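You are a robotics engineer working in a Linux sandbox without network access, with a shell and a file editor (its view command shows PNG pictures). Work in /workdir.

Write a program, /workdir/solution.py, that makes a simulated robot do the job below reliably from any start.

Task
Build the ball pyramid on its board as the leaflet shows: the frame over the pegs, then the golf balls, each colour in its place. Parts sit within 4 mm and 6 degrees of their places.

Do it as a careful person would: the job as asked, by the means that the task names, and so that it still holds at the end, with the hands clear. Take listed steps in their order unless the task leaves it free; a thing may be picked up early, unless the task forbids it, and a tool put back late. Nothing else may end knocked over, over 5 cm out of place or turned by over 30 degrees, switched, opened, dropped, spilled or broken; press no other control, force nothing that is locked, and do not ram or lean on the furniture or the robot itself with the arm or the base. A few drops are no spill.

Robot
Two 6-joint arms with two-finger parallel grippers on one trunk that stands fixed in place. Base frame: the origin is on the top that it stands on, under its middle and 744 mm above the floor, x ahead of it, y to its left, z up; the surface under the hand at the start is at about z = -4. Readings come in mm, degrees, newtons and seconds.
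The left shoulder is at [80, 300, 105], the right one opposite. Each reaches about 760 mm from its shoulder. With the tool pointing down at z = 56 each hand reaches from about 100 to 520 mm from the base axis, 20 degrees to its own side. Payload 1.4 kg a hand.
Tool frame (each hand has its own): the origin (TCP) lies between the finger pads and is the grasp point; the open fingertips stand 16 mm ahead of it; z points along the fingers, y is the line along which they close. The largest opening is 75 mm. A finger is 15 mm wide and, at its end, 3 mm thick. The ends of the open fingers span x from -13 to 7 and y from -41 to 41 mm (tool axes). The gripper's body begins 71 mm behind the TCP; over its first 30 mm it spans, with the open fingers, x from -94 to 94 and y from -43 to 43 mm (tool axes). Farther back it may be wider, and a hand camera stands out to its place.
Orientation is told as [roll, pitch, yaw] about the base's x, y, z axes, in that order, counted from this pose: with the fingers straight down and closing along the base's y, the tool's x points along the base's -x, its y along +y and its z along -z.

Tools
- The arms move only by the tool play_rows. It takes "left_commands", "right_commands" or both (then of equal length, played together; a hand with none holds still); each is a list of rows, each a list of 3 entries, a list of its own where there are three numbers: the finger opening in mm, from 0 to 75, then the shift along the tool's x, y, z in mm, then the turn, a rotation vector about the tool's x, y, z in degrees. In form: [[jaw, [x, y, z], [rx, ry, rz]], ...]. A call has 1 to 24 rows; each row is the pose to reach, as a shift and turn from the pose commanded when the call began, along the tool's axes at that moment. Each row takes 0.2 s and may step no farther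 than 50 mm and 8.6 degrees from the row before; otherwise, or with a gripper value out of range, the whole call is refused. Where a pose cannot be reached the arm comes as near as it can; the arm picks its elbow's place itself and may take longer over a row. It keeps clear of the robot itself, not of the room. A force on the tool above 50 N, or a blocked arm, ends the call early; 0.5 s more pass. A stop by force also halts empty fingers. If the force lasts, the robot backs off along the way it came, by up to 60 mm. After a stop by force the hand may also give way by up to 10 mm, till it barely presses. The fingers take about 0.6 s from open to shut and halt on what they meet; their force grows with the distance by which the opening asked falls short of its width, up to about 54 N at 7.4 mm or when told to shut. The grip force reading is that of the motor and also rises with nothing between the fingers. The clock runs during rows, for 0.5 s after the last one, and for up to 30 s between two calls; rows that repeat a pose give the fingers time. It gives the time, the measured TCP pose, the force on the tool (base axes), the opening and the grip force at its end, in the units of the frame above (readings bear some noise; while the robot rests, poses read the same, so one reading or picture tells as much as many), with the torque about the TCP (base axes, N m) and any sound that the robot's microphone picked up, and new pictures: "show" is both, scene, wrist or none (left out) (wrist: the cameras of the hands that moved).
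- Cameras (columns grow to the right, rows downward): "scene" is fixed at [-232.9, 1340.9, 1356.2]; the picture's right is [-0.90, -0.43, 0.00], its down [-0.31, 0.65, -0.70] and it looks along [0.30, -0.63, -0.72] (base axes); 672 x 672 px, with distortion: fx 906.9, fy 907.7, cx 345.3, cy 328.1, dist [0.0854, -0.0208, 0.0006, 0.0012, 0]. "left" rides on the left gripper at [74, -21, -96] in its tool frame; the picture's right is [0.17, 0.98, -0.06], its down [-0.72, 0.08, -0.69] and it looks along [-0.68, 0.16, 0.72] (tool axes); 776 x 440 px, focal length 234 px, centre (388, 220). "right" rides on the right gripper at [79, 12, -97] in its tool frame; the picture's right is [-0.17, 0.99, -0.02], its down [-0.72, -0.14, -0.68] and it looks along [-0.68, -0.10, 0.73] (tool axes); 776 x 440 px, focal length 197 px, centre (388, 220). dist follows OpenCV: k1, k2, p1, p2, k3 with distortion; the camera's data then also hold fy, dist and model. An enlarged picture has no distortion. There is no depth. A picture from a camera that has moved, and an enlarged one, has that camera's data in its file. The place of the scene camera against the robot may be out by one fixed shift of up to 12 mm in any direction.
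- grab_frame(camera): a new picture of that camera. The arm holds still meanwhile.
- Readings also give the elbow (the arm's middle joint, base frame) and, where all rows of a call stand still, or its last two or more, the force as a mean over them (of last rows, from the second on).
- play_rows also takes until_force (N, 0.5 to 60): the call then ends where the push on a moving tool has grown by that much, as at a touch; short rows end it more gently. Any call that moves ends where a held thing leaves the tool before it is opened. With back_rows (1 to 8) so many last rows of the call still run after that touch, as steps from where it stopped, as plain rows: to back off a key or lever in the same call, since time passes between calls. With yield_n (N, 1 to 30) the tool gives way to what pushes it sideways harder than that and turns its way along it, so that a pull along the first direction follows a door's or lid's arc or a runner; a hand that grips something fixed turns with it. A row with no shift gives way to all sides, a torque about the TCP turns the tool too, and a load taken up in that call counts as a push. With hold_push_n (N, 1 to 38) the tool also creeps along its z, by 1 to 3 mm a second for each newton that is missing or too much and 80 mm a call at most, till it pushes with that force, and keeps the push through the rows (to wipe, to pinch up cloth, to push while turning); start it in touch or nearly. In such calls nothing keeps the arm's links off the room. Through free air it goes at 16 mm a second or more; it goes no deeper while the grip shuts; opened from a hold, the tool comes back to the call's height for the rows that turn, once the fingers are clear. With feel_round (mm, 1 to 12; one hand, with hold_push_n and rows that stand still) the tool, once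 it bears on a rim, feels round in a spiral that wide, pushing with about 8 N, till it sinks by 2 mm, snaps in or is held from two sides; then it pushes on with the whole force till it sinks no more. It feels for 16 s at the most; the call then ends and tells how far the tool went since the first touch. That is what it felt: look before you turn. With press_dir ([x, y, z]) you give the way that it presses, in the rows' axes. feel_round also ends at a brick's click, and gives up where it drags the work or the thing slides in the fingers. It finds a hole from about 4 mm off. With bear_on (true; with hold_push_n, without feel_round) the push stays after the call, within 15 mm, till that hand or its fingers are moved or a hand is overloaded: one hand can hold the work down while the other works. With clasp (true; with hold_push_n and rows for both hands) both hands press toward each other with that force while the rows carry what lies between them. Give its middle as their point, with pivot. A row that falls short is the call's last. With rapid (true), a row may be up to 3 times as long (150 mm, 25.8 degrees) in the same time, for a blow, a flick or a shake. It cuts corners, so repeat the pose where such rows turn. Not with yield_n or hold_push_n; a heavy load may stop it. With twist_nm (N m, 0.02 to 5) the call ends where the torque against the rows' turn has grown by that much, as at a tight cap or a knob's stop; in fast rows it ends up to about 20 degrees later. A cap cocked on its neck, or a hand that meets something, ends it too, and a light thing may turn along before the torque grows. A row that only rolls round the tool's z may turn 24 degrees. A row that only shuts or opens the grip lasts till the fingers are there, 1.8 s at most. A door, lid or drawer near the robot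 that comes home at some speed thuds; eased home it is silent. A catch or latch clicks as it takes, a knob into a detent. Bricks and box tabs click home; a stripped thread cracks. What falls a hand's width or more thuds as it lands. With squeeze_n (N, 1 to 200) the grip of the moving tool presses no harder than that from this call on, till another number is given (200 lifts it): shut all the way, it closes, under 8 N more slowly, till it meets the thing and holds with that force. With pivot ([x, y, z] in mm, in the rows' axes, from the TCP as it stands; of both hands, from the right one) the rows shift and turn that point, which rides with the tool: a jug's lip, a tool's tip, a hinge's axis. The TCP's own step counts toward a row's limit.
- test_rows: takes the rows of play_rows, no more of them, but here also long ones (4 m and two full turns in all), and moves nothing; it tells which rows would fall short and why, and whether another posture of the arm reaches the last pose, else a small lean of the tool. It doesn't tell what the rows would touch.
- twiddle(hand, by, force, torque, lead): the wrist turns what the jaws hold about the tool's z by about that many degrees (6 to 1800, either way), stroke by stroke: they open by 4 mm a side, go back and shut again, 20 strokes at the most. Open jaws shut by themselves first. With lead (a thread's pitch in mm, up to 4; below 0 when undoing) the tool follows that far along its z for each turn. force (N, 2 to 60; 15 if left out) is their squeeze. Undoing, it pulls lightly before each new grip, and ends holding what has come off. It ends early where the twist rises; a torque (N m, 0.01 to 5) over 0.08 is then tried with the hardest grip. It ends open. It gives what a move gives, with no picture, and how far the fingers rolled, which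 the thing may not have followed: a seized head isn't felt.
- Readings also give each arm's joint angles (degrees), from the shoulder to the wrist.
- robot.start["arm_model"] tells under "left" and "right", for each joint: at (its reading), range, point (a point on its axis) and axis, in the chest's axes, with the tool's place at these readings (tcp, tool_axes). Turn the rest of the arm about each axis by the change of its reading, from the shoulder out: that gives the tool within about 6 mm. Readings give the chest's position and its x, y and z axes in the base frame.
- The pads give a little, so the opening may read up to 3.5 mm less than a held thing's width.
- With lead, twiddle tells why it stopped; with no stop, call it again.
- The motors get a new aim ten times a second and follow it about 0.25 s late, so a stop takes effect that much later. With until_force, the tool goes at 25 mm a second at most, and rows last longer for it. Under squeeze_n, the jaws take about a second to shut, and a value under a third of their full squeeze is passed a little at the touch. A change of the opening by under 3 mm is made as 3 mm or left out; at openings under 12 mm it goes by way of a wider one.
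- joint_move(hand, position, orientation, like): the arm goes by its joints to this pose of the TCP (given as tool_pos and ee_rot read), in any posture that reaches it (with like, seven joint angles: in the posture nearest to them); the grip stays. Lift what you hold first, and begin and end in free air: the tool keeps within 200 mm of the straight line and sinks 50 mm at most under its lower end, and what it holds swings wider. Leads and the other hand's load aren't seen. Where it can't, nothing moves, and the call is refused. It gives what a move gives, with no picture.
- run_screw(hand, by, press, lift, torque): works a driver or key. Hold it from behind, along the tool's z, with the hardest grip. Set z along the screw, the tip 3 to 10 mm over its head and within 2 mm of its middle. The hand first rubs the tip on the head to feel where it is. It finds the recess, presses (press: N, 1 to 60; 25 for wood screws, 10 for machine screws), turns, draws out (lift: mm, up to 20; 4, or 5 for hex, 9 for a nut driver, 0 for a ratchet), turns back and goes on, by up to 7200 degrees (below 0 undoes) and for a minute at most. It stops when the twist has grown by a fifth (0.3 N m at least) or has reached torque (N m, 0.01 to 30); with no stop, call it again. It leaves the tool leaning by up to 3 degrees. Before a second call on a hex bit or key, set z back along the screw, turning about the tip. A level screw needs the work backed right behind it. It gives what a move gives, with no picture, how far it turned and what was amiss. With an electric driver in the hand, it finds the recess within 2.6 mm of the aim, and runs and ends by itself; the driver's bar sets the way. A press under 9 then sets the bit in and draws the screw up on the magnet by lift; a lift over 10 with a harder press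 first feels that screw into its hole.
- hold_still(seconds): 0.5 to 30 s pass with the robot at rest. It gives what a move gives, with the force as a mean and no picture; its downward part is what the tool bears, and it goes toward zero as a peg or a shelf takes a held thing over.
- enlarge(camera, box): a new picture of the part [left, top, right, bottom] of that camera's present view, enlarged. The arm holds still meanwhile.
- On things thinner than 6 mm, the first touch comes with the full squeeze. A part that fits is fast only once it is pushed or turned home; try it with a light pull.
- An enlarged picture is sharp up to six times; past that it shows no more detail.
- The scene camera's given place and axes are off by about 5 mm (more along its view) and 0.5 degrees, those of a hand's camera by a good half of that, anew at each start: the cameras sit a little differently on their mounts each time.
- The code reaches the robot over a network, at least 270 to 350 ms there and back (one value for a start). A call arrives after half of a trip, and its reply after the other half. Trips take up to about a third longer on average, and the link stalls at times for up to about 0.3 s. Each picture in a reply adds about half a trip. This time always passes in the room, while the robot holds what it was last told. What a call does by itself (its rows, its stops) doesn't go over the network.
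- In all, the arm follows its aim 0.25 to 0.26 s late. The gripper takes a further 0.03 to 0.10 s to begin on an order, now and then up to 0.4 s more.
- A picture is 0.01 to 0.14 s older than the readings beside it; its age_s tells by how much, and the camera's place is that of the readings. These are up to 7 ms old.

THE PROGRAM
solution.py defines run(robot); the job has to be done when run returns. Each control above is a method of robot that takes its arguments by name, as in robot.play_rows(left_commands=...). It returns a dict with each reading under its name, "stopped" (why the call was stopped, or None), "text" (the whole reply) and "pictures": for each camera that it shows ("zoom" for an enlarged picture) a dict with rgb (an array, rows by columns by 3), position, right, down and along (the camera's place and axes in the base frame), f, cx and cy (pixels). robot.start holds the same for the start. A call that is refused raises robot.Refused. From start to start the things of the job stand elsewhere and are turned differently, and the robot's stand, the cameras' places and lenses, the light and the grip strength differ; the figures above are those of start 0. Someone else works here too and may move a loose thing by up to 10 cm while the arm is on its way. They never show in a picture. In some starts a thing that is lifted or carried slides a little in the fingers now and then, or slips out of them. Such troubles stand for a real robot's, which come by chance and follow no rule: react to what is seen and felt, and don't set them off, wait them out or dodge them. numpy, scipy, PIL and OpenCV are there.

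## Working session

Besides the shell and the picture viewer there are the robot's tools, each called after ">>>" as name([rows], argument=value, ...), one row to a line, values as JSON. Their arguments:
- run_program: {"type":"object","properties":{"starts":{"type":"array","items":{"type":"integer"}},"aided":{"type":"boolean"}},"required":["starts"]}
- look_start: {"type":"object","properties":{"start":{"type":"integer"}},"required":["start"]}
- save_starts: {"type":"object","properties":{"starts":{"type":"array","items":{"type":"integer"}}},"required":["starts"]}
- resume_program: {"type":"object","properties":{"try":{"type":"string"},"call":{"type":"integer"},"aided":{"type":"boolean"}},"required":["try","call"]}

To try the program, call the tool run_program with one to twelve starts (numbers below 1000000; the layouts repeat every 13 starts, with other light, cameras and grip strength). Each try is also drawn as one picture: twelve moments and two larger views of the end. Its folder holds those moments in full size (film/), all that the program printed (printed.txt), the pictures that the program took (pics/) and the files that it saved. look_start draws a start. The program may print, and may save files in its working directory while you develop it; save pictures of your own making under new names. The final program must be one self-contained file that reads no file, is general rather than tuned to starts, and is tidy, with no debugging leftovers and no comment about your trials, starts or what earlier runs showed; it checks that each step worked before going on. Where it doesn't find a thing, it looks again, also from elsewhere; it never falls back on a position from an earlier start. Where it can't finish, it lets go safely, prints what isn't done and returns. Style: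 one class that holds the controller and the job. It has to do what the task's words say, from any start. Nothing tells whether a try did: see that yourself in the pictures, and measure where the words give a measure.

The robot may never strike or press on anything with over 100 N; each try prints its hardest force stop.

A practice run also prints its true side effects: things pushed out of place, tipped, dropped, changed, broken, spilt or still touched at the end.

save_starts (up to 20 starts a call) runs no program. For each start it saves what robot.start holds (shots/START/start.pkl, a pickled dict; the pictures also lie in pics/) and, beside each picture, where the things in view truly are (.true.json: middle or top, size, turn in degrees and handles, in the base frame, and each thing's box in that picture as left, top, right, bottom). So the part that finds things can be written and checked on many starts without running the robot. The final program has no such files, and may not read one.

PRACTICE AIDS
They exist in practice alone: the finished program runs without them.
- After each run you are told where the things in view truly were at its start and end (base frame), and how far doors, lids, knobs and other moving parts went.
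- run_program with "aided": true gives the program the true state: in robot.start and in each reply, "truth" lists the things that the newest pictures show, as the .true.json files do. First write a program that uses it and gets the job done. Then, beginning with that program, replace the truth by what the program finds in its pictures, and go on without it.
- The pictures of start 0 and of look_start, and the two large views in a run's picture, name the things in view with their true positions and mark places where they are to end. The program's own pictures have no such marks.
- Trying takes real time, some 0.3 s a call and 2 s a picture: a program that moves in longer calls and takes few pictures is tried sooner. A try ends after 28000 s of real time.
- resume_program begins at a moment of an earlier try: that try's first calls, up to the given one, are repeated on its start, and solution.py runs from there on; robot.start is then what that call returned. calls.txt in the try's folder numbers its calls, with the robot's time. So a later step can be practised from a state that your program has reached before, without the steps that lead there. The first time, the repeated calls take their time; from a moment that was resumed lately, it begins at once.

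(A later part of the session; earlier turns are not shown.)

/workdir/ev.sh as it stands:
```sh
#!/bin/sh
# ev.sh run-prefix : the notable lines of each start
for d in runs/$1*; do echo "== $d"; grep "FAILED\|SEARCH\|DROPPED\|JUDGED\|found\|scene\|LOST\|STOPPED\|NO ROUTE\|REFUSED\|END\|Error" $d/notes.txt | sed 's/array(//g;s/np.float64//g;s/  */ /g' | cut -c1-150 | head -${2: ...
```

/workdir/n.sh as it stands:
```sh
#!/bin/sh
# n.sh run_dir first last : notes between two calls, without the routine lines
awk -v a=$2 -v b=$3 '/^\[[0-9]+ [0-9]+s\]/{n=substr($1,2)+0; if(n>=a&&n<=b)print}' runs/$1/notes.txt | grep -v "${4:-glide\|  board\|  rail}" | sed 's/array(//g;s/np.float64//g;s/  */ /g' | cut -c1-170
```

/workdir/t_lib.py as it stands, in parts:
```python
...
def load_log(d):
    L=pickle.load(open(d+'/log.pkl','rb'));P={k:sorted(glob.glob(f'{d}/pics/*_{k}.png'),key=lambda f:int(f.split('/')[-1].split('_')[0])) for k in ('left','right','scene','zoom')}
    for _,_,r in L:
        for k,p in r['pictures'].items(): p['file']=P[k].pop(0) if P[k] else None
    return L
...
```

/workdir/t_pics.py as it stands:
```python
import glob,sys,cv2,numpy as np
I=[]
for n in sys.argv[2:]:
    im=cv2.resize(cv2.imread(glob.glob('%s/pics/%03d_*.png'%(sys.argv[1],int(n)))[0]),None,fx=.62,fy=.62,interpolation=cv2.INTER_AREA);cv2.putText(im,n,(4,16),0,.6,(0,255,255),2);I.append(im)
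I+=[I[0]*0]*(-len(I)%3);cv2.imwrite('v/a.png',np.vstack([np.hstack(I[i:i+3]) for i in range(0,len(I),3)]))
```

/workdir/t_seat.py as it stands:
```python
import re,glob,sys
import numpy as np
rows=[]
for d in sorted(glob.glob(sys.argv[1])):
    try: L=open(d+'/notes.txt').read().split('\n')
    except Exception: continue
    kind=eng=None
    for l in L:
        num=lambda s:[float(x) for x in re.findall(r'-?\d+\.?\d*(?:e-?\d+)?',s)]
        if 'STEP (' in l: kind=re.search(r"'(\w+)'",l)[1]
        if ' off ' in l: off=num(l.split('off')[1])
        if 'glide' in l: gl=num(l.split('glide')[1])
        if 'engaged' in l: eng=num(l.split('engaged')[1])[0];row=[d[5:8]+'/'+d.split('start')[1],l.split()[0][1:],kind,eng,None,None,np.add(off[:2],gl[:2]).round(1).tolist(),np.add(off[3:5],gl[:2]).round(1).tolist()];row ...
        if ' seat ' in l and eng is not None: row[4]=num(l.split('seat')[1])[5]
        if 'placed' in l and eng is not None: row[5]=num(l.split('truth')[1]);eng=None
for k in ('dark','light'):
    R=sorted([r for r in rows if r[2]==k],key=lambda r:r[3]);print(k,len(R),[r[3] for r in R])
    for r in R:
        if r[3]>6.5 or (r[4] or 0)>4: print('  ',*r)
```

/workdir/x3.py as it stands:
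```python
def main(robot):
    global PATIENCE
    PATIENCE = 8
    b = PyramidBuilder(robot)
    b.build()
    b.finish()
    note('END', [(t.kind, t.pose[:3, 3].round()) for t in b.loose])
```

>>> run_program(starts=[79,80,81,82,84,86,88,89,102], aided=true)

```text
start 79: the program ran to its end; ended at 1146 s after 407 calls; force stops 0; side effects: none; picture: runs/018_start79/film.png
truly, at the start (base frame, mm): pyramid board middle [345.0, -126.0, 16.0], turned -85.0 degrees; dark rail middle [109.0, -126.0, 4.0], turned -88.0 degrees; light rail middle [452.0, -319.0, 4.0], turned 173.0 degrees; dark rail middle [286.0, 88.0, 4.0], turned 6.0 degrees; light rail middle [285.0, 37.0, 4.0], turned 179.0 degrees; orange golf ball middle [264.0, 328.0, 17.0], turned -173.0 degrees; white golf ball middle [113.0, -443.0, 17.0], turned -76.0 degrees; orange golf ball middle [378.0, 178.0, 22.0], turned -173.0 degrees; white golf ball middle [269.0, -610.0, 17.0], turned -178.0 degrees; white golf ball middle [103.0, 15.0, 17.0], turned -145.0 degrees; white golf ball middle [633.0, -381.0, 17.0], turned -92.0 degrees; orange golf ball middle [398.0, 390.0, 17.0], turned -25.0 degrees; white golf ball middle [487.0, -559.0, 17.0], turned 0.0 degrees; orange golf ball middle [514.0, -232.0, 17.0], turned 90.0 degrees; yellow golf ball middle [71.0, 161.0, 17.0], turned 84.0 degrees; yellow golf ball middle [322.0, -280.0, 17.0], turned -84.0 degrees
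truly, at the end (base frame, mm): pyramid board middle [345.0, -126.0, 16.0], turned -85.0 degrees; dark rail middle [348.0, -37.0, 25.0], turned 5.0 degrees; light rail middle [274.0, -132.0, 26.0], turned -85.0 degrees; dark rail middle [363.0, -214.0, 25.0], turned 5.0 degrees; light rail middle [437.0, -118.0, 26.0], turned -85.0 degrees; orange golf ball middle [307.0, -84.0, 33.0], turned 177.0 degrees; white golf ball middle [311.0, -129.0, 33.0], turned 38.0 degrees; orange golf ball middle [314.0, -174.0, 33.0], turned 79.0 degrees; white golf ball middle [356.0, -125.0, 33.0], turned -91.0 degrees; white golf ball middle [352.0, -80.0, 33.0], turned -2.0 degrees; orange golf ball middle [397.0, -76.0, 33.0], turned 5.0 degrees; white golf ball middle [400.0, -121.0, 33.0], turned 99.0 degrees; orange golf ball middle [404.0, -166.0, 33.0], turned 47.0 degrees; yellow golf ball middle [380.0, -146.0, 60.0], turned -10.0 degrees; yellow golf ball middle [331.0, -105.0, 60.0], turned -50.0 degrees; yellow golf ball middle [376.0, -101.0, 60.0], turned -22.0 degrees
The pyramid is built.

start 80: the program ran to its end; ended at 1202 s after 435 calls; force stops 0; side effects: none; picture: runs/018_start80/film.png
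truly, at the start (base frame, mm): pyramid board middle [298.0, 186.0, 12.0], turned -94.0 degrees; dark rail middle [348.0, 336.0, 0.0], turned -9.0 degrees; light rail middle [192.0, 49.0, 0.0], turned -3.0 degrees; dark rail middle [284.0, 441.0, 0.0], turned -4.0 degrees; light rail middle [301.0, -13.0, 0.0], turned -4.0 degrees; orange golf ball middle [473.0, 338.0, 13.0], turned 32.0 degrees; white golf ball middle [134.0, -38.0, 13.0], turned -19.0 degrees; white golf ball middle [26.0, 153.0, 13.0], turned -29.0 degrees; white golf ball middle [555.0, 582.0, 13.0], turned -3.0 degrees; white golf ball middle [246.0, -262.0, 13.0], turned 145.0 degrees; orange golf ball middle [332.0, 696.0, 13.0], turned 152.0 degrees; white golf ball middle [325.0, -141.0, 18.0], turned -80.0 degrees; orange golf ball middle [420.0, -265.0, 13.0], turned 3.0 degrees; yellow golf ball middle [151.0, 491.0, 13.0], turned 139.0 degrees; yellow golf ball middle [518.0, -105.0, 13.0], turned 57.0 degrees; yellow golf ball middle [510.0, 432.0, 13.0], turned -83.0 degrees
truly, at the end (base frame, mm): pyramid board middle [298.0, 186.0, 12.0], turned -94.0 degrees; dark rail middle [302.0, 99.0, 21.0], turned -4.0 degrees; light rail middle [387.0, 180.0, 21.0], turned 86.0 degrees; dark rail middle [314.0, 272.0, 21.0], turned -4.0 degrees; light rail middle [229.0, 190.0, 21.0], turned 86.0 degrees; orange golf ball middle [267.0, 232.0, 28.0], turned 63.0 degrees; white golf ball middle [311.0, 229.0, 28.0], turned -31.0 degrees; orange golf ball middle [355.0, 226.0, 28.0], turned -23.0 degrees; white golf ball middle [352.0, 183.0, 28.0], turned 30.0 degrees; white golf ball middle [308.0, 185.0, 28.0], turned -81.0 degrees; white golf ball middle [305.0, 142.0, 28.0],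 turned -128.0 degrees; orange golf ball middle [349.0, 139.0, 28.0], turned 69.0 degrees; white golf ball middle [264.0, 188.0, 28.0], turned -48.0 degrees; orange golf ball middle [261.0, 145.0, 28.0], turned -53.0 degrees; yellow golf ball middle [331.0, 206.0, 54.0], turned 54.0 degrees; yellow golf ball middle [285.0, 165.0, 54.0], turned 138.0 degrees
The pyramid is built.

start 81: the program ran to its end; ended at 1071 s after 386 calls; force stops 0; side effects: none; picture: runs/018_start81/film.png
truly, at the start (base frame, mm): pyramid board middle [280.0, 253.0, 13.0], turned -97.0 degrees; dark rail middle [342.0, 13.0, 1.0], turned -19.0 degrees; light rail middle [232.0, 106.0, 1.0], turned -9.0 degrees; dark rail middle [426.0, 447.0, 1.0], turned -12.0 degrees; light rail middle [390.0, 398.0, 1.0], turned -23.0 degrees; orange golf ball middle [276.0, 726.0, 14.0], turned -1.0 degrees; white golf ball middle [519.0, -100.0, 14.0], turned 137.0 degrees; orange golf ball middle [355.0, 695.0, 14.0], turned -81.0 degrees; white golf ball middle [367.0, -254.0, 14.0], turned 127.0 degrees; white golf ball middle [653.0, 490.0, 14.0], turned -67.0 degrees; white golf ball middle [433.0, 147.0, 14.0], turned 5.0 degrees; orange golf ball middle [555.0, 651.0, 14.0], turned 0.0 degrees; white golf ball middle [465.0, 46.0, 14.0], turned 3.0 degrees; orange golf ball middle [60.0, 79.0, 14.0], turned -107.0 degrees; yellow golf ball middle [520.0, 376.0, 14.0], turned 153.0 degrees; yellow golf ball middle [283.0, -269.0, 14.0], turned 16.0 degrees
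truly, at the end (base frame, mm): pyramid board middle [280.0, 253.0, 13.0], turned -97.0 degrees; dark rail middle [301.0, 338.0, 22.0], turned -7.0 degrees; light rail middle [211.0, 261.0, 22.0], turned -97.0 degrees; dark rail middle [281.0, 165.0, 22.0], turned -7.0 degrees; light rail middle [370.0, 242.0, 22.0], turned -97.0 degrees; orange golf ball middle [329.0, 202.0, 29.0], turned -114.0 degrees; white golf ball middle [247.0, 257.0, 29.0], turned 169.0 degrees; orange golf ball middle [252.0, 300.0, 29.0], turned -98.0 degrees; white golf ball middle [291.0, 251.0, 29.0], turned 162.0 degrees; white golf ball middle [334.0, 246.0, 29.0], turned -98.0 degrees; white golf ball middle [296.0, 295.0, 29.0], turned 84.0 degrees; orange golf ball middle [340.0, 290.0, 29.0], turned -6.0 degrees; white golf ball middle [285.0, 208.0, 29.0], turned -41.0 degrees; orange golf ball middle [242.0, 213.0, 29.0], turned -66.0 degrees; yellow golf ball middle [266.0, 232.0, 55.0], turned 174.0 degrees; yellow golf ball middle [315.0, 271.0, 55.0], turned 78.0 degrees
The pyramid is built.

start 82: the program ran to its end; ended at 954 s after 360 calls; force stops 0; side effects: none; picture: runs/018_start82/film.png
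truly, at the start (base frame, mm): pyramid board middle [294.0, -269.0, 18.0], turned -90.0 degrees; dark rail middle [300.0, -109.0, 5.0], turned -9.0 degrees; light rail middle [408.0, -55.0, 5.0], turned -174.0 degrees; dark rail middle [337.0, -428.0, 5.0], turned 10.0 degrees; light rail middle [356.0, -498.0, 5.0], turned -6.0 degrees; orange golf ball middle [71.0, -142.0, 19.0], turned -130.0 degrees; white golf ball middle [500.0, -498.0, 19.0], turned 127.0 degrees; orange golf ball middle [486.0, -153.0, 19.0], turned -110.0 degrees; white golf ball middle [542.0, -684.0, 19.0], turned -79.0 degrees; white golf ball middle [145.0, 104.0, 19.0], turned -41.0 degrees; white golf ball middle [107.0, -632.0, 19.0], turned -96.0 degrees; orange golf ball middle [559.0, 82.0, 19.0], turned 14.0 degrees; white golf ball middle [477.0, -362.0, 19.0], turned 101.0 degrees; orange golf ball middle [600.0, -579.0, 19.0], turned 131.0 degrees; yellow golf ball middle [213.0, 187.0, 19.0], turned 173.0 degrees; yellow golf ball middle [38.0, -571.0, 19.0], turned -14.0 degrees
truly, at the end (base frame, mm): pyramid board middle [294.0, -269.0, 18.0], turned -90.0 degrees; dark rail middle [306.0, -172.0, 28.0], turned 0.0 degrees; light rail middle [396.0, -270.0, 28.0], turned 90.0 degrees; dark rail middle [306.0, -367.0, 28.0], turned 0.0 degrees; light rail middle [216.0, -268.0, 28.0], turned -90.0 degrees; white golf ball middle [306.0, -220.0, 36.0], turned -130.0 degrees; white golf ball middle [306.0, -269.0, 36.0], turned -41.0 degrees; white golf ball middle [355.0, -269.0, 36.0], turned -112.0 degrees; white golf ball middle [256.0, -269.0, 36.0], turned -6.0 degrees; orange golf ball middle [355.0, -319.0, 36.0], turned -63.0 degrees; white golf ball middle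 [306.0, -319.0, 36.0], turned 45.0 degrees; orange golf ball middle [355.0, -220.0, 36.0], turned 172.0 degrees; yellow golf ball middle [331.0, -245.0, 66.0], turned 130.0 degrees; yellow golf ball middle [281.0, -244.0, 66.0], turned 123.0 degrees; yellow golf ball middle [330.0, -294.0, 66.0], turned -167.0 degrees; pink golf ball middle [306.0, -269.0, 96.0], turned -39.0 degrees
The pyramid is built.

start 84: the program ran to its end; ended at 1062 s after 383 calls; force stops 0; side effects: none; picture: runs/018_start84/film.png
truly, at the start (base frame, mm): pyramid board middle [303.0, -251.0, 13.0], turned -177.0 degrees; dark rail middle [335.0, -116.0, 2.0], turned 3.0 degrees; light rail middle [428.0, -412.0, 2.0], turned 15.0 degrees; dark rail middle [353.0, -26.0, 2.0], turned 7.0 degrees; light rail middle [293.0, -495.0, 2.0], turned 11.0 degrees; orange golf ball middle [109.0, -156.0, 14.0], turned -120.0 degrees; white golf ball middle [347.0, -554.0, 19.0], turned -54.0 degrees; orange golf ball middle [555.0, 123.0, 14.0], turned -13.0 degrees; white golf ball middle [567.0, -627.0, 14.0], turned -38.0 degrees; white golf ball middle [495.0, -187.0, 14.0], turned -157.0 degrees; white golf ball middle [290.0, -568.0, 19.0], turned 49.0 degrees; orange golf ball middle [106.0, 179.0, 14.0], turned 36.0 degrees; white golf ball middle [155.0, -421.0, 14.0], turned -13.0 degrees; orange golf ball middle [529.0, -473.0, 14.0], turned -137.0 degrees; yellow golf ball middle [162.0, -24.0, 14.0], turned 89.0 degrees; yellow golf ball middle [156.0, -698.0, 14.0], turned 64.0 degrees
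truly, at the end (base frame, mm): pyramid board middle [303.0, -251.0, 13.0], turned -177.0 degrees; dark rail middle [218.0, -266.0, 22.0], turned 93.0 degrees; light rail middle [300.0, -182.0, 23.0], turned 3.0 degrees; dark rail middle [389.0, -258.0, 22.0], turned 92.0 degrees; light rail middle [307.0, -341.0, 23.0], turned 3.0 degrees; orange golf ball middle [262.0, -307.0, 29.0], turned 153.0 degrees; white golf ball middle [347.0, -260.0, 29.0], turned -4.0 degrees; orange golf ball middle [258.0, -220.0, 29.0], turned -29.0 degrees; white golf ball middle [304.0, -261.0, 29.0], turned -1.0 degrees; white golf ball middle [306.0, -305.0, 29.0], turned 106.0 degrees; white golf ball middle [260.0, -263.0, 29.0], turned 80.0 degrees; orange golf ball middle [345.0, -216.0, 29.0], turned -46.0 degrees; white golf ball middle [302.0, -218.0, 29.0], turned 154.0 degrees; orange golf ball middle [349.0, -303.0, 29.0], turned -114.0 degrees; yellow golf ball middle [325.0, -239.0, 55.0], turned 69.0 degrees; yellow golf ball middle [281.0, -241.0, 55.0], turned -129.0 degrees
The pyramid is built.

start 86: the program ran to its end; ended at 996 s after 372 calls; force stops 0; side effects: none; picture: runs/018_start86/film.png
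truly, at the start (base frame, mm): pyramid board middle [282.0, -275.0, 11.0], turned -99.0 degrees; dark rail middle [295.0, -101.0, -2.0], turned -16.0 degrees; light rail middle [184.0, -430.0, -2.0], turned 171.0 degrees; dark rail middle [129.0, 135.0, -2.0], turned 75.0 degrees; light rail middle [314.0, -489.0, -2.0], turned -4.0 degrees; orange golf ball middle [411.0, 162.0, 12.0], turned -8.0 degrees; white golf ball middle [321.0, -569.0, 17.0], turned -171.0 degrees; orange golf ball middle [43.0, -105.0, 12.0], turned 175.0 degrees; white golf ball middle [292.0, -741.0, 12.0], turned 9.0 degrees; white golf ball middle [313.0, 174.0, 12.0], turned 155.0 degrees; white golf ball middle [137.0, -508.0, 12.0], turned 172.0 degrees; orange golf ball middle [306.0, -37.0, 12.0], turned -42.0 degrees; white golf ball middle [518.0, -671.0, 12.0], turned -147.0 degrees; orange golf ball middle [448.0, -320.0, 12.0], turned 11.0 degrees; yellow golf ball middle [477.0, -83.0, 12.0], turned 109.0 degrees; yellow golf ball middle [35.0, -505.0, 12.0], turned -157.0 degrees
truly, at the end (base frame, mm): pyramid board middle [282.0, -275.0, 11.0], turned -99.0 degrees; dark rail middle [279.0, -367.0, 20.0], turned -9.0 degrees; light rail middle [210.0, -264.0, 20.0], turned -99.0 degrees; light rail middle [376.0, -290.0, 20.0], turned 81.0 degrees; white golf ball middle [300.0, -231.0, 28.0], turned -74.0 degrees; orange golf ball middle [332.0, -329.0, 28.0], turned 64.0 degrees; white golf ball middle [293.0, -277.0, 28.0], turned 108.0 degrees; white golf ball middle [286.0, -322.0, 28.0], turned -175.0 degrees; orange golf ball middle [240.0, -315.0, 28.0], turned -138.0 degrees; white golf ball middle [339.0, -283.0, 28.0], turned -101.0 degrees; yellow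 golf ball middle [267.0, -296.0, 55.0], turned -36.0 degrees; yellow golf ball middle [312.0, -303.0, 55.0], turned 141.0 degrees; yellow golf ball middle [319.0, -257.0, 55.0], turned 69.0 degrees; pink golf ball middle [293.0, -277.0, 83.0], turned -58.0 degrees; ball holder middle [353.0, -606.0, -4.0], turned -89.0 degrees
The pyramid is built.

start 88: the program ran to its end; ended at 1117 s after 417 calls; force stops 0; side effects: none; picture: runs/018_start88/film.png
truly, at the start (base frame, mm): pyramid board middle [275.0, 206.0, 17.0], turned -83.0 degrees; dark rail middle [326.0, 44.0, 5.0], turned -23.0 degrees; light rail middle [273.0, 357.0, 5.0], turned -8.0 degrees; dark rail middle [281.0, 402.0, 5.0], turned -10.0 degrees; light rail middle [313.0, -35.0, 5.0], turned -11.0 degrees; orange golf ball middle [330.0, 653.0, 18.0], turned 153.0 degrees; white golf ball middle [92.0, -11.0, 18.0], turned -139.0 degrees; orange golf ball middle [470.0, 384.0, 18.0], turned 156.0 degrees; white golf ball middle [494.0, -263.0, 18.0], turned 97.0 degrees; white golf ball middle [485.0, 265.0, 18.0], turned -157.0 degrees; white golf ball middle [527.0, -68.0, 18.0], turned -9.0 degrees; orange golf ball middle [511.0, 655.0, 18.0], turned 149.0 degrees; white golf ball middle [543.0, -133.0, 18.0], turned -76.0 degrees; orange golf ball middle [296.0, -246.0, 18.0], turned -161.0 degrees; yellow golf ball middle [165.0, 451.0, 18.0], turned 123.0 degrees; yellow golf ball middle [39.0, -126.0, 18.0], turned 15.0 degrees
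truly, at the end (base frame, mm): pyramid board middle [275.0, 206.0, 17.0], turned -83.0 degrees; dark rail middle [295.0, 123.0, 26.0], turned 7.0 degrees; light rail middle [363.0, 216.0, 26.0], turned 97.0 degrees; dark rail middle [275.0, 292.0, 26.0], turned 7.0 degrees; light rail middle [207.0, 198.0, 26.0], turned -83.0 degrees; orange golf ball middle [323.0, 255.0, 33.0], turned 151.0 degrees; white golf ball middle [328.0, 212.0, 33.0], turned -31.0 degrees; orange golf ball middle [237.0, 245.0, 33.0], turned -169.0 degrees; white golf ball middle [285.0, 207.0, 33.0], turned 159.0 degrees; white golf ball middle [280.0, 250.0, 33.0], turned 120.0 degrees; orange golf ball middle [333.0, 170.0, 33.0], turned 70.0 degrees; white golf ball middle [290.0, 165.0, 33.0], turned 10.0 degrees; orange golf ball middle [247.0, 159.0, 33.0], turned -134.0 degrees; yellow golf ball middle [261.0, 226.0, 59.0], turned 95.0 degrees; yellow golf ball middle [304.0, 231.0, 59.0], turned 33.0 degrees; yellow golf ball middle [266.0, 183.0, 59.0], turned -25.0 degrees
The pyramid is built.

start 89: the program ran to its end; ended at 1081 s after 378 calls; force stops 0; side effects: none; picture: runs/018_start89/film.png
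truly, at the start (base frame, mm): pyramid board middle [342.0, -273.0, 16.0], turned -90.0 degrees; dark rail middle [327.0, -95.0, 4.0], turned 12.0 degrees; light rail middle [367.0, -419.0, 4.0], turned 9.0 degrees; dark rail middle [323.0, -21.0, 4.0], turned 7.0 degrees; light rail middle [361.0, -463.0, 4.0], turned 7.0 degrees; orange golf ball middle [254.0, 252.0, 16.0], turned 49.0 degrees; white golf ball middle [512.0, -241.0, 16.0], turned 115.0 degrees; orange golf ball middle [266.0, 186.0, 16.0], turned -90.0 degrees; white golf ball middle [162.0, -453.0, 16.0], turned 94.0 degrees; white golf ball middle [178.0, -89.0, 16.0], turned -169.0 degrees; white golf ball middle [98.0, -447.0, 16.0], turned 66.0 degrees; orange golf ball middle [501.0, -16.0, 16.0], turned -173.0 degrees; white golf ball middle [331.0, -613.0, 21.0], turned -97.0 degrees; orange golf ball middle [528.0, -349.0, 16.0], turned 149.0 degrees; yellow golf ball middle [609.0, 56.0, 16.0], turned 12.0 degrees; yellow golf ball middle [654.0, -633.0, 16.0], turned -119.0 degrees
truly, at the end (base frame, mm): pyramid board middle [342.0, -273.0, 16.0], turned -90.0 degrees; dark rail middle [351.0, -189.0, 24.0], turned 0.0 degrees; light rail middle [274.0, -274.0, 24.0], turned 90.0 degrees; dark rail middle [352.0, -358.0, 24.0], turned 0.0 degrees; light rail middle [430.0, -273.0, 24.0], turned 90.0 degrees; orange golf ball middle [395.0, -230.0, 31.0], turned 16.0 degrees; white golf ball middle [352.0, -316.0, 31.0], turned 36.0 degrees; orange golf ball middle [395.0, -316.0, 31.0], turned 168.0 degrees; white golf ball middle [309.0, -273.0, 31.0], turned -176.0 degrees; white golf ball middle [352.0, -230.0, 31.0], turned -159.0 degrees; white golf ball middle [395.0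, -273.0, 31.0], turned 180.0 degrees; orange golf ball middle [309.0, -316.0, 31.0], turned 109.0 degrees; white golf ball middle [352.0, -273.0, 31.0], turned -42.0 degrees; orange golf ball middle [309.0, -231.0, 31.0], turned -169.0 degrees; yellow golf ball middle [330.0, -252.0, 57.0], turned -54.0 degrees; yellow golf ball middle [331.0, -295.0, 57.0], turned -70.0 degrees
The pyramid is built.

start 102: the program ran to its end; ended at 1005 s after 379 calls; force stops 0; side effects: none; picture: runs/018_start102/film.png
truly, at the start (base frame, mm): pyramid board middle [342.0, -273.0, 16.0], turned -90.0 degrees; dark rail middle [327.0, -95.0, 4.0], turned 12.0 degrees; light rail middle [367.0, -419.0, 4.0], turned 9.0 degrees; dark rail middle [323.0, -21.0, 4.0], turned 7.0 degrees; light rail middle [361.0, -463.0, 4.0], turned 7.0 degrees; orange golf ball middle [254.0, 252.0, 16.0], turned 49.0 degrees; white golf ball middle [512.0, -241.0, 16.0], turned 115.0 degrees; orange golf ball middle [266.0, 186.0, 16.0], turned -90.0 degrees; white golf ball middle [178.0, -89.0, 16.0], turned -169.0 degrees; white golf ball middle [98.0, -447.0, 16.0], turned 66.0 degrees; orange golf ball middle [501.0, -16.0, 16.0], turned -173.0 degrees; white golf ball middle [331.0, -613.0, 21.0], turned -88.0 degrees; orange golf ball middle [528.0, -349.0, 16.0], turned 149.0 degrees; yellow golf ball middle [609.0, 56.0, 16.0], turned 12.0 degrees; yellow golf ball middle [654.0, -633.0, 16.0], turned -119.0 degrees; yellow golf ball middle [397.0, 207.0, 16.0], turned -78.0 degrees
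truly, at the end (base frame, mm): pyramid board middle [342.0, -273.0, 16.0], turned -90.0 degrees; dark rail middle [351.0, -189.0, 24.0], turned 0.0 degrees; light rail middle [274.0, -274.0, 24.0], turned 90.0 degrees; dark rail middle [353.0, -358.0, 24.0], turned 0.0 degrees; light rail middle [430.0, -273.0, 24.0], turned -90.0 degrees; orange golf ball middle [395.0, -230.0, 31.0], turned 16.0 degrees; white golf ball middle [352.0, -316.0, 31.0], turned 34.0 degrees; orange golf ball middle [395.0, -316.0, 31.0], turned 170.0 degrees; white golf ball middle [309.0, -273.0, 31.0], turned -162.0 degrees; white golf ball middle [352.0, -230.0, 31.0], turned -158.0 degrees; white golf ball middle [395.0, -273.0, 31.0], turned -171.0 degrees; orange golf ball middle [309.0, -316.0, 31.0], turned 116.0 degrees; white golf ball middle [352.0, -273.0, 31.0], turned -35.0 degrees; orange golf ball middle [309.0, -231.0, 31.0], turned -166.0 degrees; yellow golf ball middle [330.0, -252.0, 57.0], turned -58.0 degrees; yellow golf ball middle [331.0, -295.0, 57.0], turned -67.0 degrees
The pyramid is built.
```

```bash
cd /workdir && cp -r src v/src_018; ./ev.sh 018; python3 t_seat.py 'runs/018*' | cut -c1-250
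```

```text
== runs/018_start102
[52 159s] scene ddlloooopwwwwwyyyy [0, 0, 0, 0] scale 0.932 table -3.0 2.4
[379 1005s] END []
== runs/018_start79
[54 173s] scene ddlloooopwwwwwyyyy [0, 0, 0, 0] scale 0.983 table -2.8 1.6
[100 311s] PICK FAILED
[407 1146s] END []
== runs/018_start80
[51 161s] scene ddllloooopwwwwwyyyy [0, 0, 0, 0, 0] scale 0.957 table -6.9 1.4
[92 288s] PICK FAILED
[151 405s] PLACE FAILED
[239 632s] STOPPED None time: 631.5
[239 632s] PICK FAILED
[435 1202s] END [('white', [530., 343., 17.]))]
== runs/018_start81
[54 172s] scene ddlloooopwwwwwyyyy [0, 0, 0, 0] scale 0.963 table -6.1 2.2
[59 215s] PICK FAILED
[270 750s] STOPPED None time: 750.0
[271 752s] PICK FAILED
[386 1070s] END []
== runs/018_start82
[53 165s] scene ddlloooopwwwwwyyyy [0, 0, 0, 0] scale 1.079 table -3.1 1.2
[360 954s] END []
== runs/018_start84
[52 162s] scene ddlloooopwwwwwyyyy [0, 0, 0, 0] scale 0.953 table -5.7 1.6
[59 214s] PICK FAILED
[383 1062s] END []
== runs/018_start86
[50 153s] scene ddlloooopwwwwwyyyyy [0, 0, 0, 0] scale 1.009 table -8.3 2.1
[372 996s] END []
== runs/018_start88
[51 157s] scene ddlloooopwwwwwyyyy [0, 0, 0, 0] scale 0.945 table -3.3 1.2
[194 505s] PICK FAILED
[365 975s] PLACE FAILED
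[417 1117s] END []
== runs/018_start89
[53 170s] scene ddlloooopwwwwwyyyy [0, 0, 0, 0] scale 0.936 table -4.0 1.7
[98 312s] PICK FAILED
[378 1081s] END []
dark 18 [3.1, 3.6, 3.8, 3.9, 3.9, 4.1, 4.1, 4.2, 4.4, 4.6, 4.6, 4.7, 4.8, 4.9, 5.0, 5.2, 5.4, 5.4]
light 25 [4.0, 4.2, 4.5, 4.7, 5.2, 5.3, 5.5, 5.5, 6.0, 6.2, 6.3, 6.3, 6.4, 6.4, 7.2, 7.3, 7.8, 9.2, 11.3, 11.4, 11.8, 12.3, 13.9, 14.1, 14.1]
   018/81 113 light 5.3 4.84 [0.0, 1.3, -1.6] [-1.2, -0.5] [-1.2, -0.5]
   018/80 178 light 6.2 5.41 [-0.8, 1.6, -1.5] [-0.2, 0.0] [1.4, -0.1]
   018/84 134 light 6.4 6.03 [-0.6, -0.3, -0.2] [-0.1, -0.3] [-0.1, -0.9]
   018/84 113 light 7.2 6.86 [-0.9, -0.5, 0.0] [0.1, -0.8] [0.1, -1.2]
   018/102 106 light 7.3 0.52 [0.3, -1.9, -1.3] [1.1, 1.0] [2.0, 1.1]
   018/82 107 light 7.8 3.84 [1.2, -3.0, -1.9] [-0.8, -2.2] [-1.1, -2.2]
   018/81 130 light 9.2 8.17 [-0.1, 1.8, -0.9] [-0.9, -1.0] [-0.6, -1.0]
   018/80 139 light 11.3 None None [1.5, 0.3] [0.9, 0.3]
   018/80 128 light 11.4 None None [0.7, -1.0] [0.9, -1.1]
   018/80 144 light 11.8 None None [0.8, 1.3] [0.3, 1.3]
   018/80 149 light 12.3 None [-2.5, 2.8, 81.9] [0.1, -0.9] [0.5, -0.9]
   018/80 133 light 13.9 None None [-0.4, -1.2] [-1.1, -1.2]
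   018/80 123 light 14.1 None None [-2.4, -0.9] [-2.4, -0.9]
   018/84 130 light 14.1 None None [-2.0, -0.1] [-2.0, -0.6]
```

```bash
cd /workdir && ./n.sh 018_start80 108 152 "XX" | cut -c1-120; echo; ./n.sh 018_start80 234 243 "XX"; echo;  ./n.sh 018_start81 264 274 "XX"; echo; ./n.sh 018_start88 188 196 "XX"; ./n.sh 018_start88 352 372 "XX"
```

```text
[111 331s] board [ 0.06 -0.04 -0.15 -0.14 -0.39 0.33] sup 0.88 730
[111 331s] placed True truth [ 0.5 1.6 -1.3]
[111 331s] STEP ('light', 'left', [192.08, 47.11, 0.96]), 0, [386.34, 176.74, 22.36]), 1.7)
[113 338s] hover light seen True [191.7 46.87 0.87] 0 moved [-0.37 -0.24 -0.09] sup 0.96 166 truth [ 0.3 2.1 -0.9]
[114 341s] glide [ 0.18 -1.22 0.46] -0.21 F [0.4, -0.2, 1.1]
[115 342s] rise [1. 0.36 0.26] sup 0.77 0.79 199
[116 344s] glide [-0.59 -0.66 0.57] -0.23 F [0.1, -0.7, 0.7]
[117 346s] width 18.1 19.1 [-0.75 -0.42 -0.79]
[120 353s] load [ 0.03 -3.57 -0.59 2.11 -0.64 3.02] 0.62 0.78 85 [-1. 0.5 -2.5]
[120 353s] board [-0.04 -0.01 0.33 -1.3 1.06 0.26] sup 0.82 684
[120 353s] way 2.9 [-14.38 17.09 88.19 76.56 -5.8 99.73] drop 4
[121 357s] glide [-0.75 -0.63 0.92] -0.15 F [1.0, -0.7, 0.4]
[122 358s] load [ 0. 0.45 0.21 -0.33 -0.1 0.28] 0.84 0.84 86 [-1.8 0.5 -2.6]
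[122 358s] board [-0.02 0. 0.07 -0.2 0.3 -0.25] sup 0.85 632
[122 358s] off [-1.06 -1.22 21.09] [-1.04 -1.23 19.62]
[123 360s] glide [-1.33 0.33 9.15] 0.23 F [0.2, -0.8, 5.5]
[123 360s] engaged 14.1
[124 362s] glide [-0.93 -0.51 -2.69] 0.12 F [-3.3, 0.7, -1.1]
[125 363s] glide [-1.24 -0.46 -1.03] -0.05 F [-0.2, -0.7, -0.7]
[126 365s] glide [ 0.13 -0.86 0.74] -0.15 F [-1.9, -0.8, -2.1]
[127 366s] load [ 0. -0.46 0.03 -0.13 0.12 0.16] 0.78 0.78 86 [-0.9 0.3 -2.2]
[127 366s] board [ 0. 0.01 -0.05 0.04 -0.18 0.03] sup 0.82 638
[127 366s] off [ 0.14 -0.86 19.17] [ 0.34 -0.88 20.59]
[128 368s] glide [ 0.6 -0.18 6.2 ] -0.12 F [-0.1, -0.4, 5.5]
[128 368s] engaged 11.4
[129 370s] glide [-1.51 -0.14 -4.3 ] -0.23 F [-1.1, 0.4, -1.1]
[130 371s] glide [-1.11 -0.04 -1.32] -0.24 F [0.4, 0.2, -1.3]
[131 373s] glide [-0.08 -1.01 0.97] 0.34 F [1.0, -0.5, -1.0]
[132 374s] load [ 0. -0.4 -0.01 0.01 -0.02 0.22] 0.89 0.89 86 [-1.4 0.5 -2.2]
[132 374s] board [ 0. -0.03 0.1 -0.02 -0.09 -0.13] sup 0.83 630
[132 374s] off [ 0.16 -1.27 20.22] [-0.52 -1.23 19.87]
[133 376s] glide [-0.54 0.02 8.88] 0.19 F [1.6, -0.9, 6.7]
[133 376s] engaged 13.9
[134 378s] glide [-1.53 -0.32 -3.91] -0.04 F [-4.8, 1.9, -1.1]
[135 379s] glide [-1.53 -0.94 -1.33] -0.28 F [-2.4, -0.3, -0.4]
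[136 381s] glide [1.03 0.05 1.28] 0.05 F [-3.9, -1.2, -0.5]
[137 382s] load [ 0. -0.62 -0. -0.01 0.28 0.18] 0.91 0.91 87 [-1.2 0.1 -1.6]
[137 382s] board [-0.01 0.03 -0.11 -0.09 0.08 0.07] sup 0.81 636
[137 382s] off [ 0.77 0.15 19.56] [ 0.23 0.18 21.19]
[138 384s] glide [0.75 0.09 5.94] 0.0 F [-1.6, -0.2, 4.2]
[139 385s] glide [0.68 0.11 6.16] -0.0 F [2.5, -0.3, 6.2]
[139 385s] engaged 11.3
[140 387s] glide [-2.23 -1.32 -3.42] -0.2 F [-1.4, -0.2, -0.7]
[141 389s] glide [-2.32 -1.25 -1.27] -0.24 F [0.6, 0.0, -0.6]
[142 390s] glide [0.41 0.47 0.58] 0.14 F [-0.9, -0.5, -1.4]
[143 391s] load [ 0. -0.38 0.1 0.26 -0.09 0.2 ] 0.88 0.88 86 [-1.1 0.6 -2.1]
[143 391s] board [-0.01 0. 0.05 0.01 0.18 0.21] sup 0.82 639
[143 391s] off [ 0.55 0.68 18.96] [-0.02 0.71 20.23]
[144 393s] glide [0.3 0.6 6.58] -0.16 F [3.9, -1.3, 4.1]
[144 393s] engaged 11.8
[145 395s] glide [-0.71 -0.19 -4.17] -0.06 F [3.7, -0.2, -0.7]
[146 397s] glide [-1.7 -0.03 -1.41] -0.03 F [-0.5, -0.4, -1.6]
[147 398s] glide [-0.66 -0.31 0.55] -0.07 F [0.0, 0.2, 0.0]
[148 399s] load [ 0. -0.1 -0.14 -0.84 -0.05 0.16] 0.89 0.89 87 [-1.2 1.4 -2.3]
[148 399s] board [-0. -0.02 -0.06 0.5 -0.29 -0.33] sup 0.87 640
[148 399s] off [-0.53 -0.57 19.91] [-0.08 -0.6 20.37]
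[149 401s] glide [ 0.61 -0.3 7.19] -0.17 F [-1.5, -0.4, 4.3]
[149 401s] engaged 12.3
[151 405s] placed False truth [-2.5 2.8 81.9]
[151 405s] PLACE FAILED

[236 610s] board [-0.04 -0.01 -0.2 0.72 -0.38 0.3 ] sup 0.88 845
[236 610s] placed True truth [-0.3 1.4 -1.3]
[236 610s] STEP ('white', 'right', [ 25.13, 150.79, 14.81]), 0, [311.14, 227.37, 29.34]), 5.4)
[239 632s] STOPPED None time: 631.5
[239 632s] PICK FAILED
[240 633s] round [([134., -39., 15.]), 0, (1.0), [-0.5, 1. , -1.7]))] [] {}
[240 633s] STEP ('white', 'left', [ 25.13, 150.79, 14.81]), 0, [351.95, 180.57, 29.42]), 8.9)
[243 662s] hover white seen True [ 25.72 149.86 16.15] 0 moved [ 0.6 -0.94 1.34] sup 1.00 48 truth [ 0.3 3.1 -3.2]

[265 728s] board [ 0. 0. -0.02 0.79 0.66 0.16] sup 0.88 841
[265 728s] placed True truth [ 0.7 1.2 -1.3]
[265 728s] STEP ('orange', 'left', [59.43, 78.04, 13.39]), 0, [241.26, 211.02, 30.33]), 11.0)
[267 744s] hover orange seen True [61.23 76.44 13.39] 0 moved [ 1.8 -1.6 0. ] sup 1.00 48 truth [-1.2 2.6 0.6]
[268 748s] glide [-0.29 0.28 2.22] -0.09 F [-0.4, -0.2, 1.6]
[269 749s] rise [0.07 0.55 0.24] sup 1.00 1.00 48
[270 750s] STOPPED None time: 750.0
[271 752s] PICK FAILED
[272 753s] round [([62., 76., 13.]), 0, (1.0), [-2.2, 2.7, 0.6]))] [] {}
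[272 753s] STEP ('orange', 'right', [62.24, 76.34, 13.39]), 0, [241.26, 211.02, 30.33]), 11.3)

[191 499s] hover white seen True [ 90.37 -13.93 19.35] 0 moved [0.21 0.08 0.1 ] sup 1.00 33 truth [ 1.6 2.9 -1.4]
[192 502s] glide [-0.42 -0.67 0.29] -0.24 F [0.4, -0.8, 0.5]
[193 503s] rise [0. 0. 0.] sup 0.00 0.00 4
[194 505s] PICK FAILED
[195 506s] round [([ 91., -14., 19.]), 0, (1.0), [ 1. , 2.8, -1.4]))] [] {}
[195 506s] STEP ('white', 'left', [ 90.96, -13.83, 19.42]), 0, [325.29, 211.12, 33.28]), 4.0)
[353 942s] hover yellow seen True [164.12 450.45 18.45] 0 moved [ 0.03 -0.05 1.36] sup 1.00 48 truth [ 0.9 0.5 -0.4]
[354 945s] glide [ 0.12 -1.21 -0.77] -0.28 F [0.3, 0.2, 0.7]
[355 946s] rise [-0.28 -0.31 0.02] sup 1.00 1.00 48
[356 948s] glide [-0.44 -0.14 -0.71] -0.36 F [-1.1, 2.8, 0.5]
[357 950s] width 38.4 40.2 [-0.46 -0.15 -0.71]
[360 958s] load [-0. 0. -0. -0.23 0.42 0.33] 0.63 0.63 27 [-0.3 2.5 0.3]
[360 958s] board [ 0.01 -0. 0.07 0.62 -0.6 0.63] sup 0.95 867
[363 971s] load [-0. 0. 0. 3.27 -0.2 -2.55] 0.90 0.90 27 [0.5 4.4 2.7]
[363 971s] board [ 0.02 0.05 0.18 -0.83 1.4 -0.36] sup 0.86 926
[365 975s] load [ 0. 0. 0. -1.5 0.52 0.82] 0.81 0.81 29 [0. 3.8 1.3]
[365 975s] board [ 0.02 -0. -0.18 0.57 -0.33 0.15] sup 0.86 904
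[365 975s] PLACE FAILED
[367 980s] load [-0. 0. -0. -0.22 -1.11 -0.3 ] 1.00 1.00 27 [-1. 3.7 2. ]
[367 980s] lay [350. 60. 16.78] 32 [-37.7 16.12 90.8 59.66 -2.51 0.16] 0
[369 985s] glide [ 0.38 -0.34 0.84] -0.38 F [-0.4, -0.1, 0.9]
[370 987s] glide [-0.46 -0.73 0.58] 0.23 F [2.4, -1.2, 2.8]
[372 990s] glide [-1.3 0.37 -2.41] 0.02 F [0.7, -0.5, -0.5]
```

```bash
cd /workdir && python3 t_pics.py runs/018_start80 113 115 120 122 105 177 && grep -A22 "STOPPED" runs/018_start81/notes.txt | head -5 && cat > v/t10.py <<'E'
from t_lib import *
for d,n in (('runs/018_start80',239),('runs/018_start81',270)):
    L=load_log(d);print([l[:330] for l in L[n][2]['text'].split('\n') if 'reach' in l])
E
./py v/t10.py; ./n.sh 018_start80 155 180 "glide" | cut -c1-120
```

```text
[160 422s] round [([450., 199., 1.]), 0, (0.99), [-0.6, 1.1, -0.9]))] [([449.0, 200.0, 0.0], 0), ([229.0, 190.0, 21.0], 
[162 430s] board [ 0.1 0.06 -0.27 -0.2 -0.92 0.24] sup 0.89 817
[162 430s] rail light par 1.05 159 [0.59 0.4 0.54 0.45 0.48 0.31 0.52 0.34 0.47] [ 62.4 21.9 -22.5]
[162 430s] rail light par 0.82 181 [0.93 0.46 0.38 0.44 0.25 0.19 0.33 0.28 0.24] [ 0.2 0.4 -1.3]
[164 435s] board [-0.03 -0.03 0.15 -0.24 -0.13 0.14] sup 0.87 760
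[164 435s] rail light par 0.98 164 [0.6 0.47 0.52 0.47 0.51 0.22 0.48 0.37 0.51] [ 62.5 21.5 -22.6]
[164 435s] rail light par 0.89 181 [0.94 0.48 0.36 0.38 0.26 0.22 0.34 0.21 0.32] [ 0.4 0.4 -1.5]
[164 435s] STEP ('light', 'left', [449.65, 198.86, 0.94]), 0, [386.49, 178.53, 22.62]), 1.8)
[166 441s] hover light seen True [450.65 198.49 1.04] 0 moved [ 1. -0.37 0.1 ] sup 0.96 207 truth [-1.6 1.5 -1. ]
[168 446s] rise [-0.46 0.36 -0.25] sup 0.87 0.88 199
[170 449s] width 18.2 19.1 [ 0.17 -1.96 -0.27]
[173 454s] load [ 0.01 -0.5 -0.38 -0. -0.41 -0.16] 0.69 0.69 88 [-0.9 2.4 -0.4]
[173 454s] board [-0.04 -0.08 0.02 0.64 1.08 -0.23] sup 0.90 737
[173 454s] way 1.3 [-21.74 20.42 83.2 79.05 -1.91 -73.23] drop 2
[177 462s] load [ 0.01 -0.02 0.47 -2.58 0.95 0.31] 0.67 0.67 91 [-1.2 0.7 -0. ]
[177 462s] board [ 0.03 -0. 0.19 -1.53 0.84 -0.22] sup 0.89 696
[177 462s] off [-0.06 -0.22 18.78] [ 1.52 -0.32 18.95]
[178 466s] engaged 6.2
[179 467s] seat [-0.33 0.18 0.15 -0.25 0.46 5.41] F [-5.9, 1.0, 3.7]Traceback (most recent call last):
  File "/workdir/t_pics.py", line 4, in <module>
    im=cv2.resize(cv2.imread(glob.glob('%s/pics/%03d_*.png'%(sys.argv[1],int(n)))[0]),None,fx=.62,fy=.62,interpolation=cv2.INTER_AREA);cv2.putText(im,n,(4,16),0,.6,(0,255,255),2);I.append(im)
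                             ~~~~~~~~~~~~~~~~~~~~~~~~~~~~~~~~~~~~~~~~~~~~~~~~~~~~^^^
IndexError: list index out of range
python3.13: can't open file '/workdir/v/t10.py': [Errno 2] No such file or directory
```

View /workdir/v/a.png

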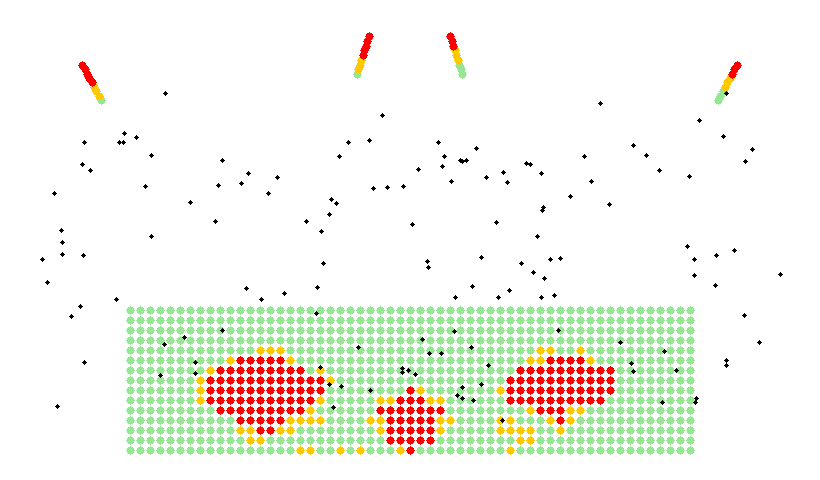

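```bash
cd /workdir && cat build.sh && wc -l src/*.py
```

```text
#!/bin/sh
# build.sh [extra files appended, e.g. dev.py x3.py]; with none: the final program, #DEV lines stripped
if [ $# -gt 0 ]; then cat src/*.py "$@" > solution.py; else cat src/*.py | grep -v '#DEV$' > solution.py; fi
  429 src/10_head.py
  210 src/20_pictures.py
   92 src/30_moving.py
  377 src/40_seeing.py
  199 src/50_planning.py
  368 src/60_job.py
 1675 total
```

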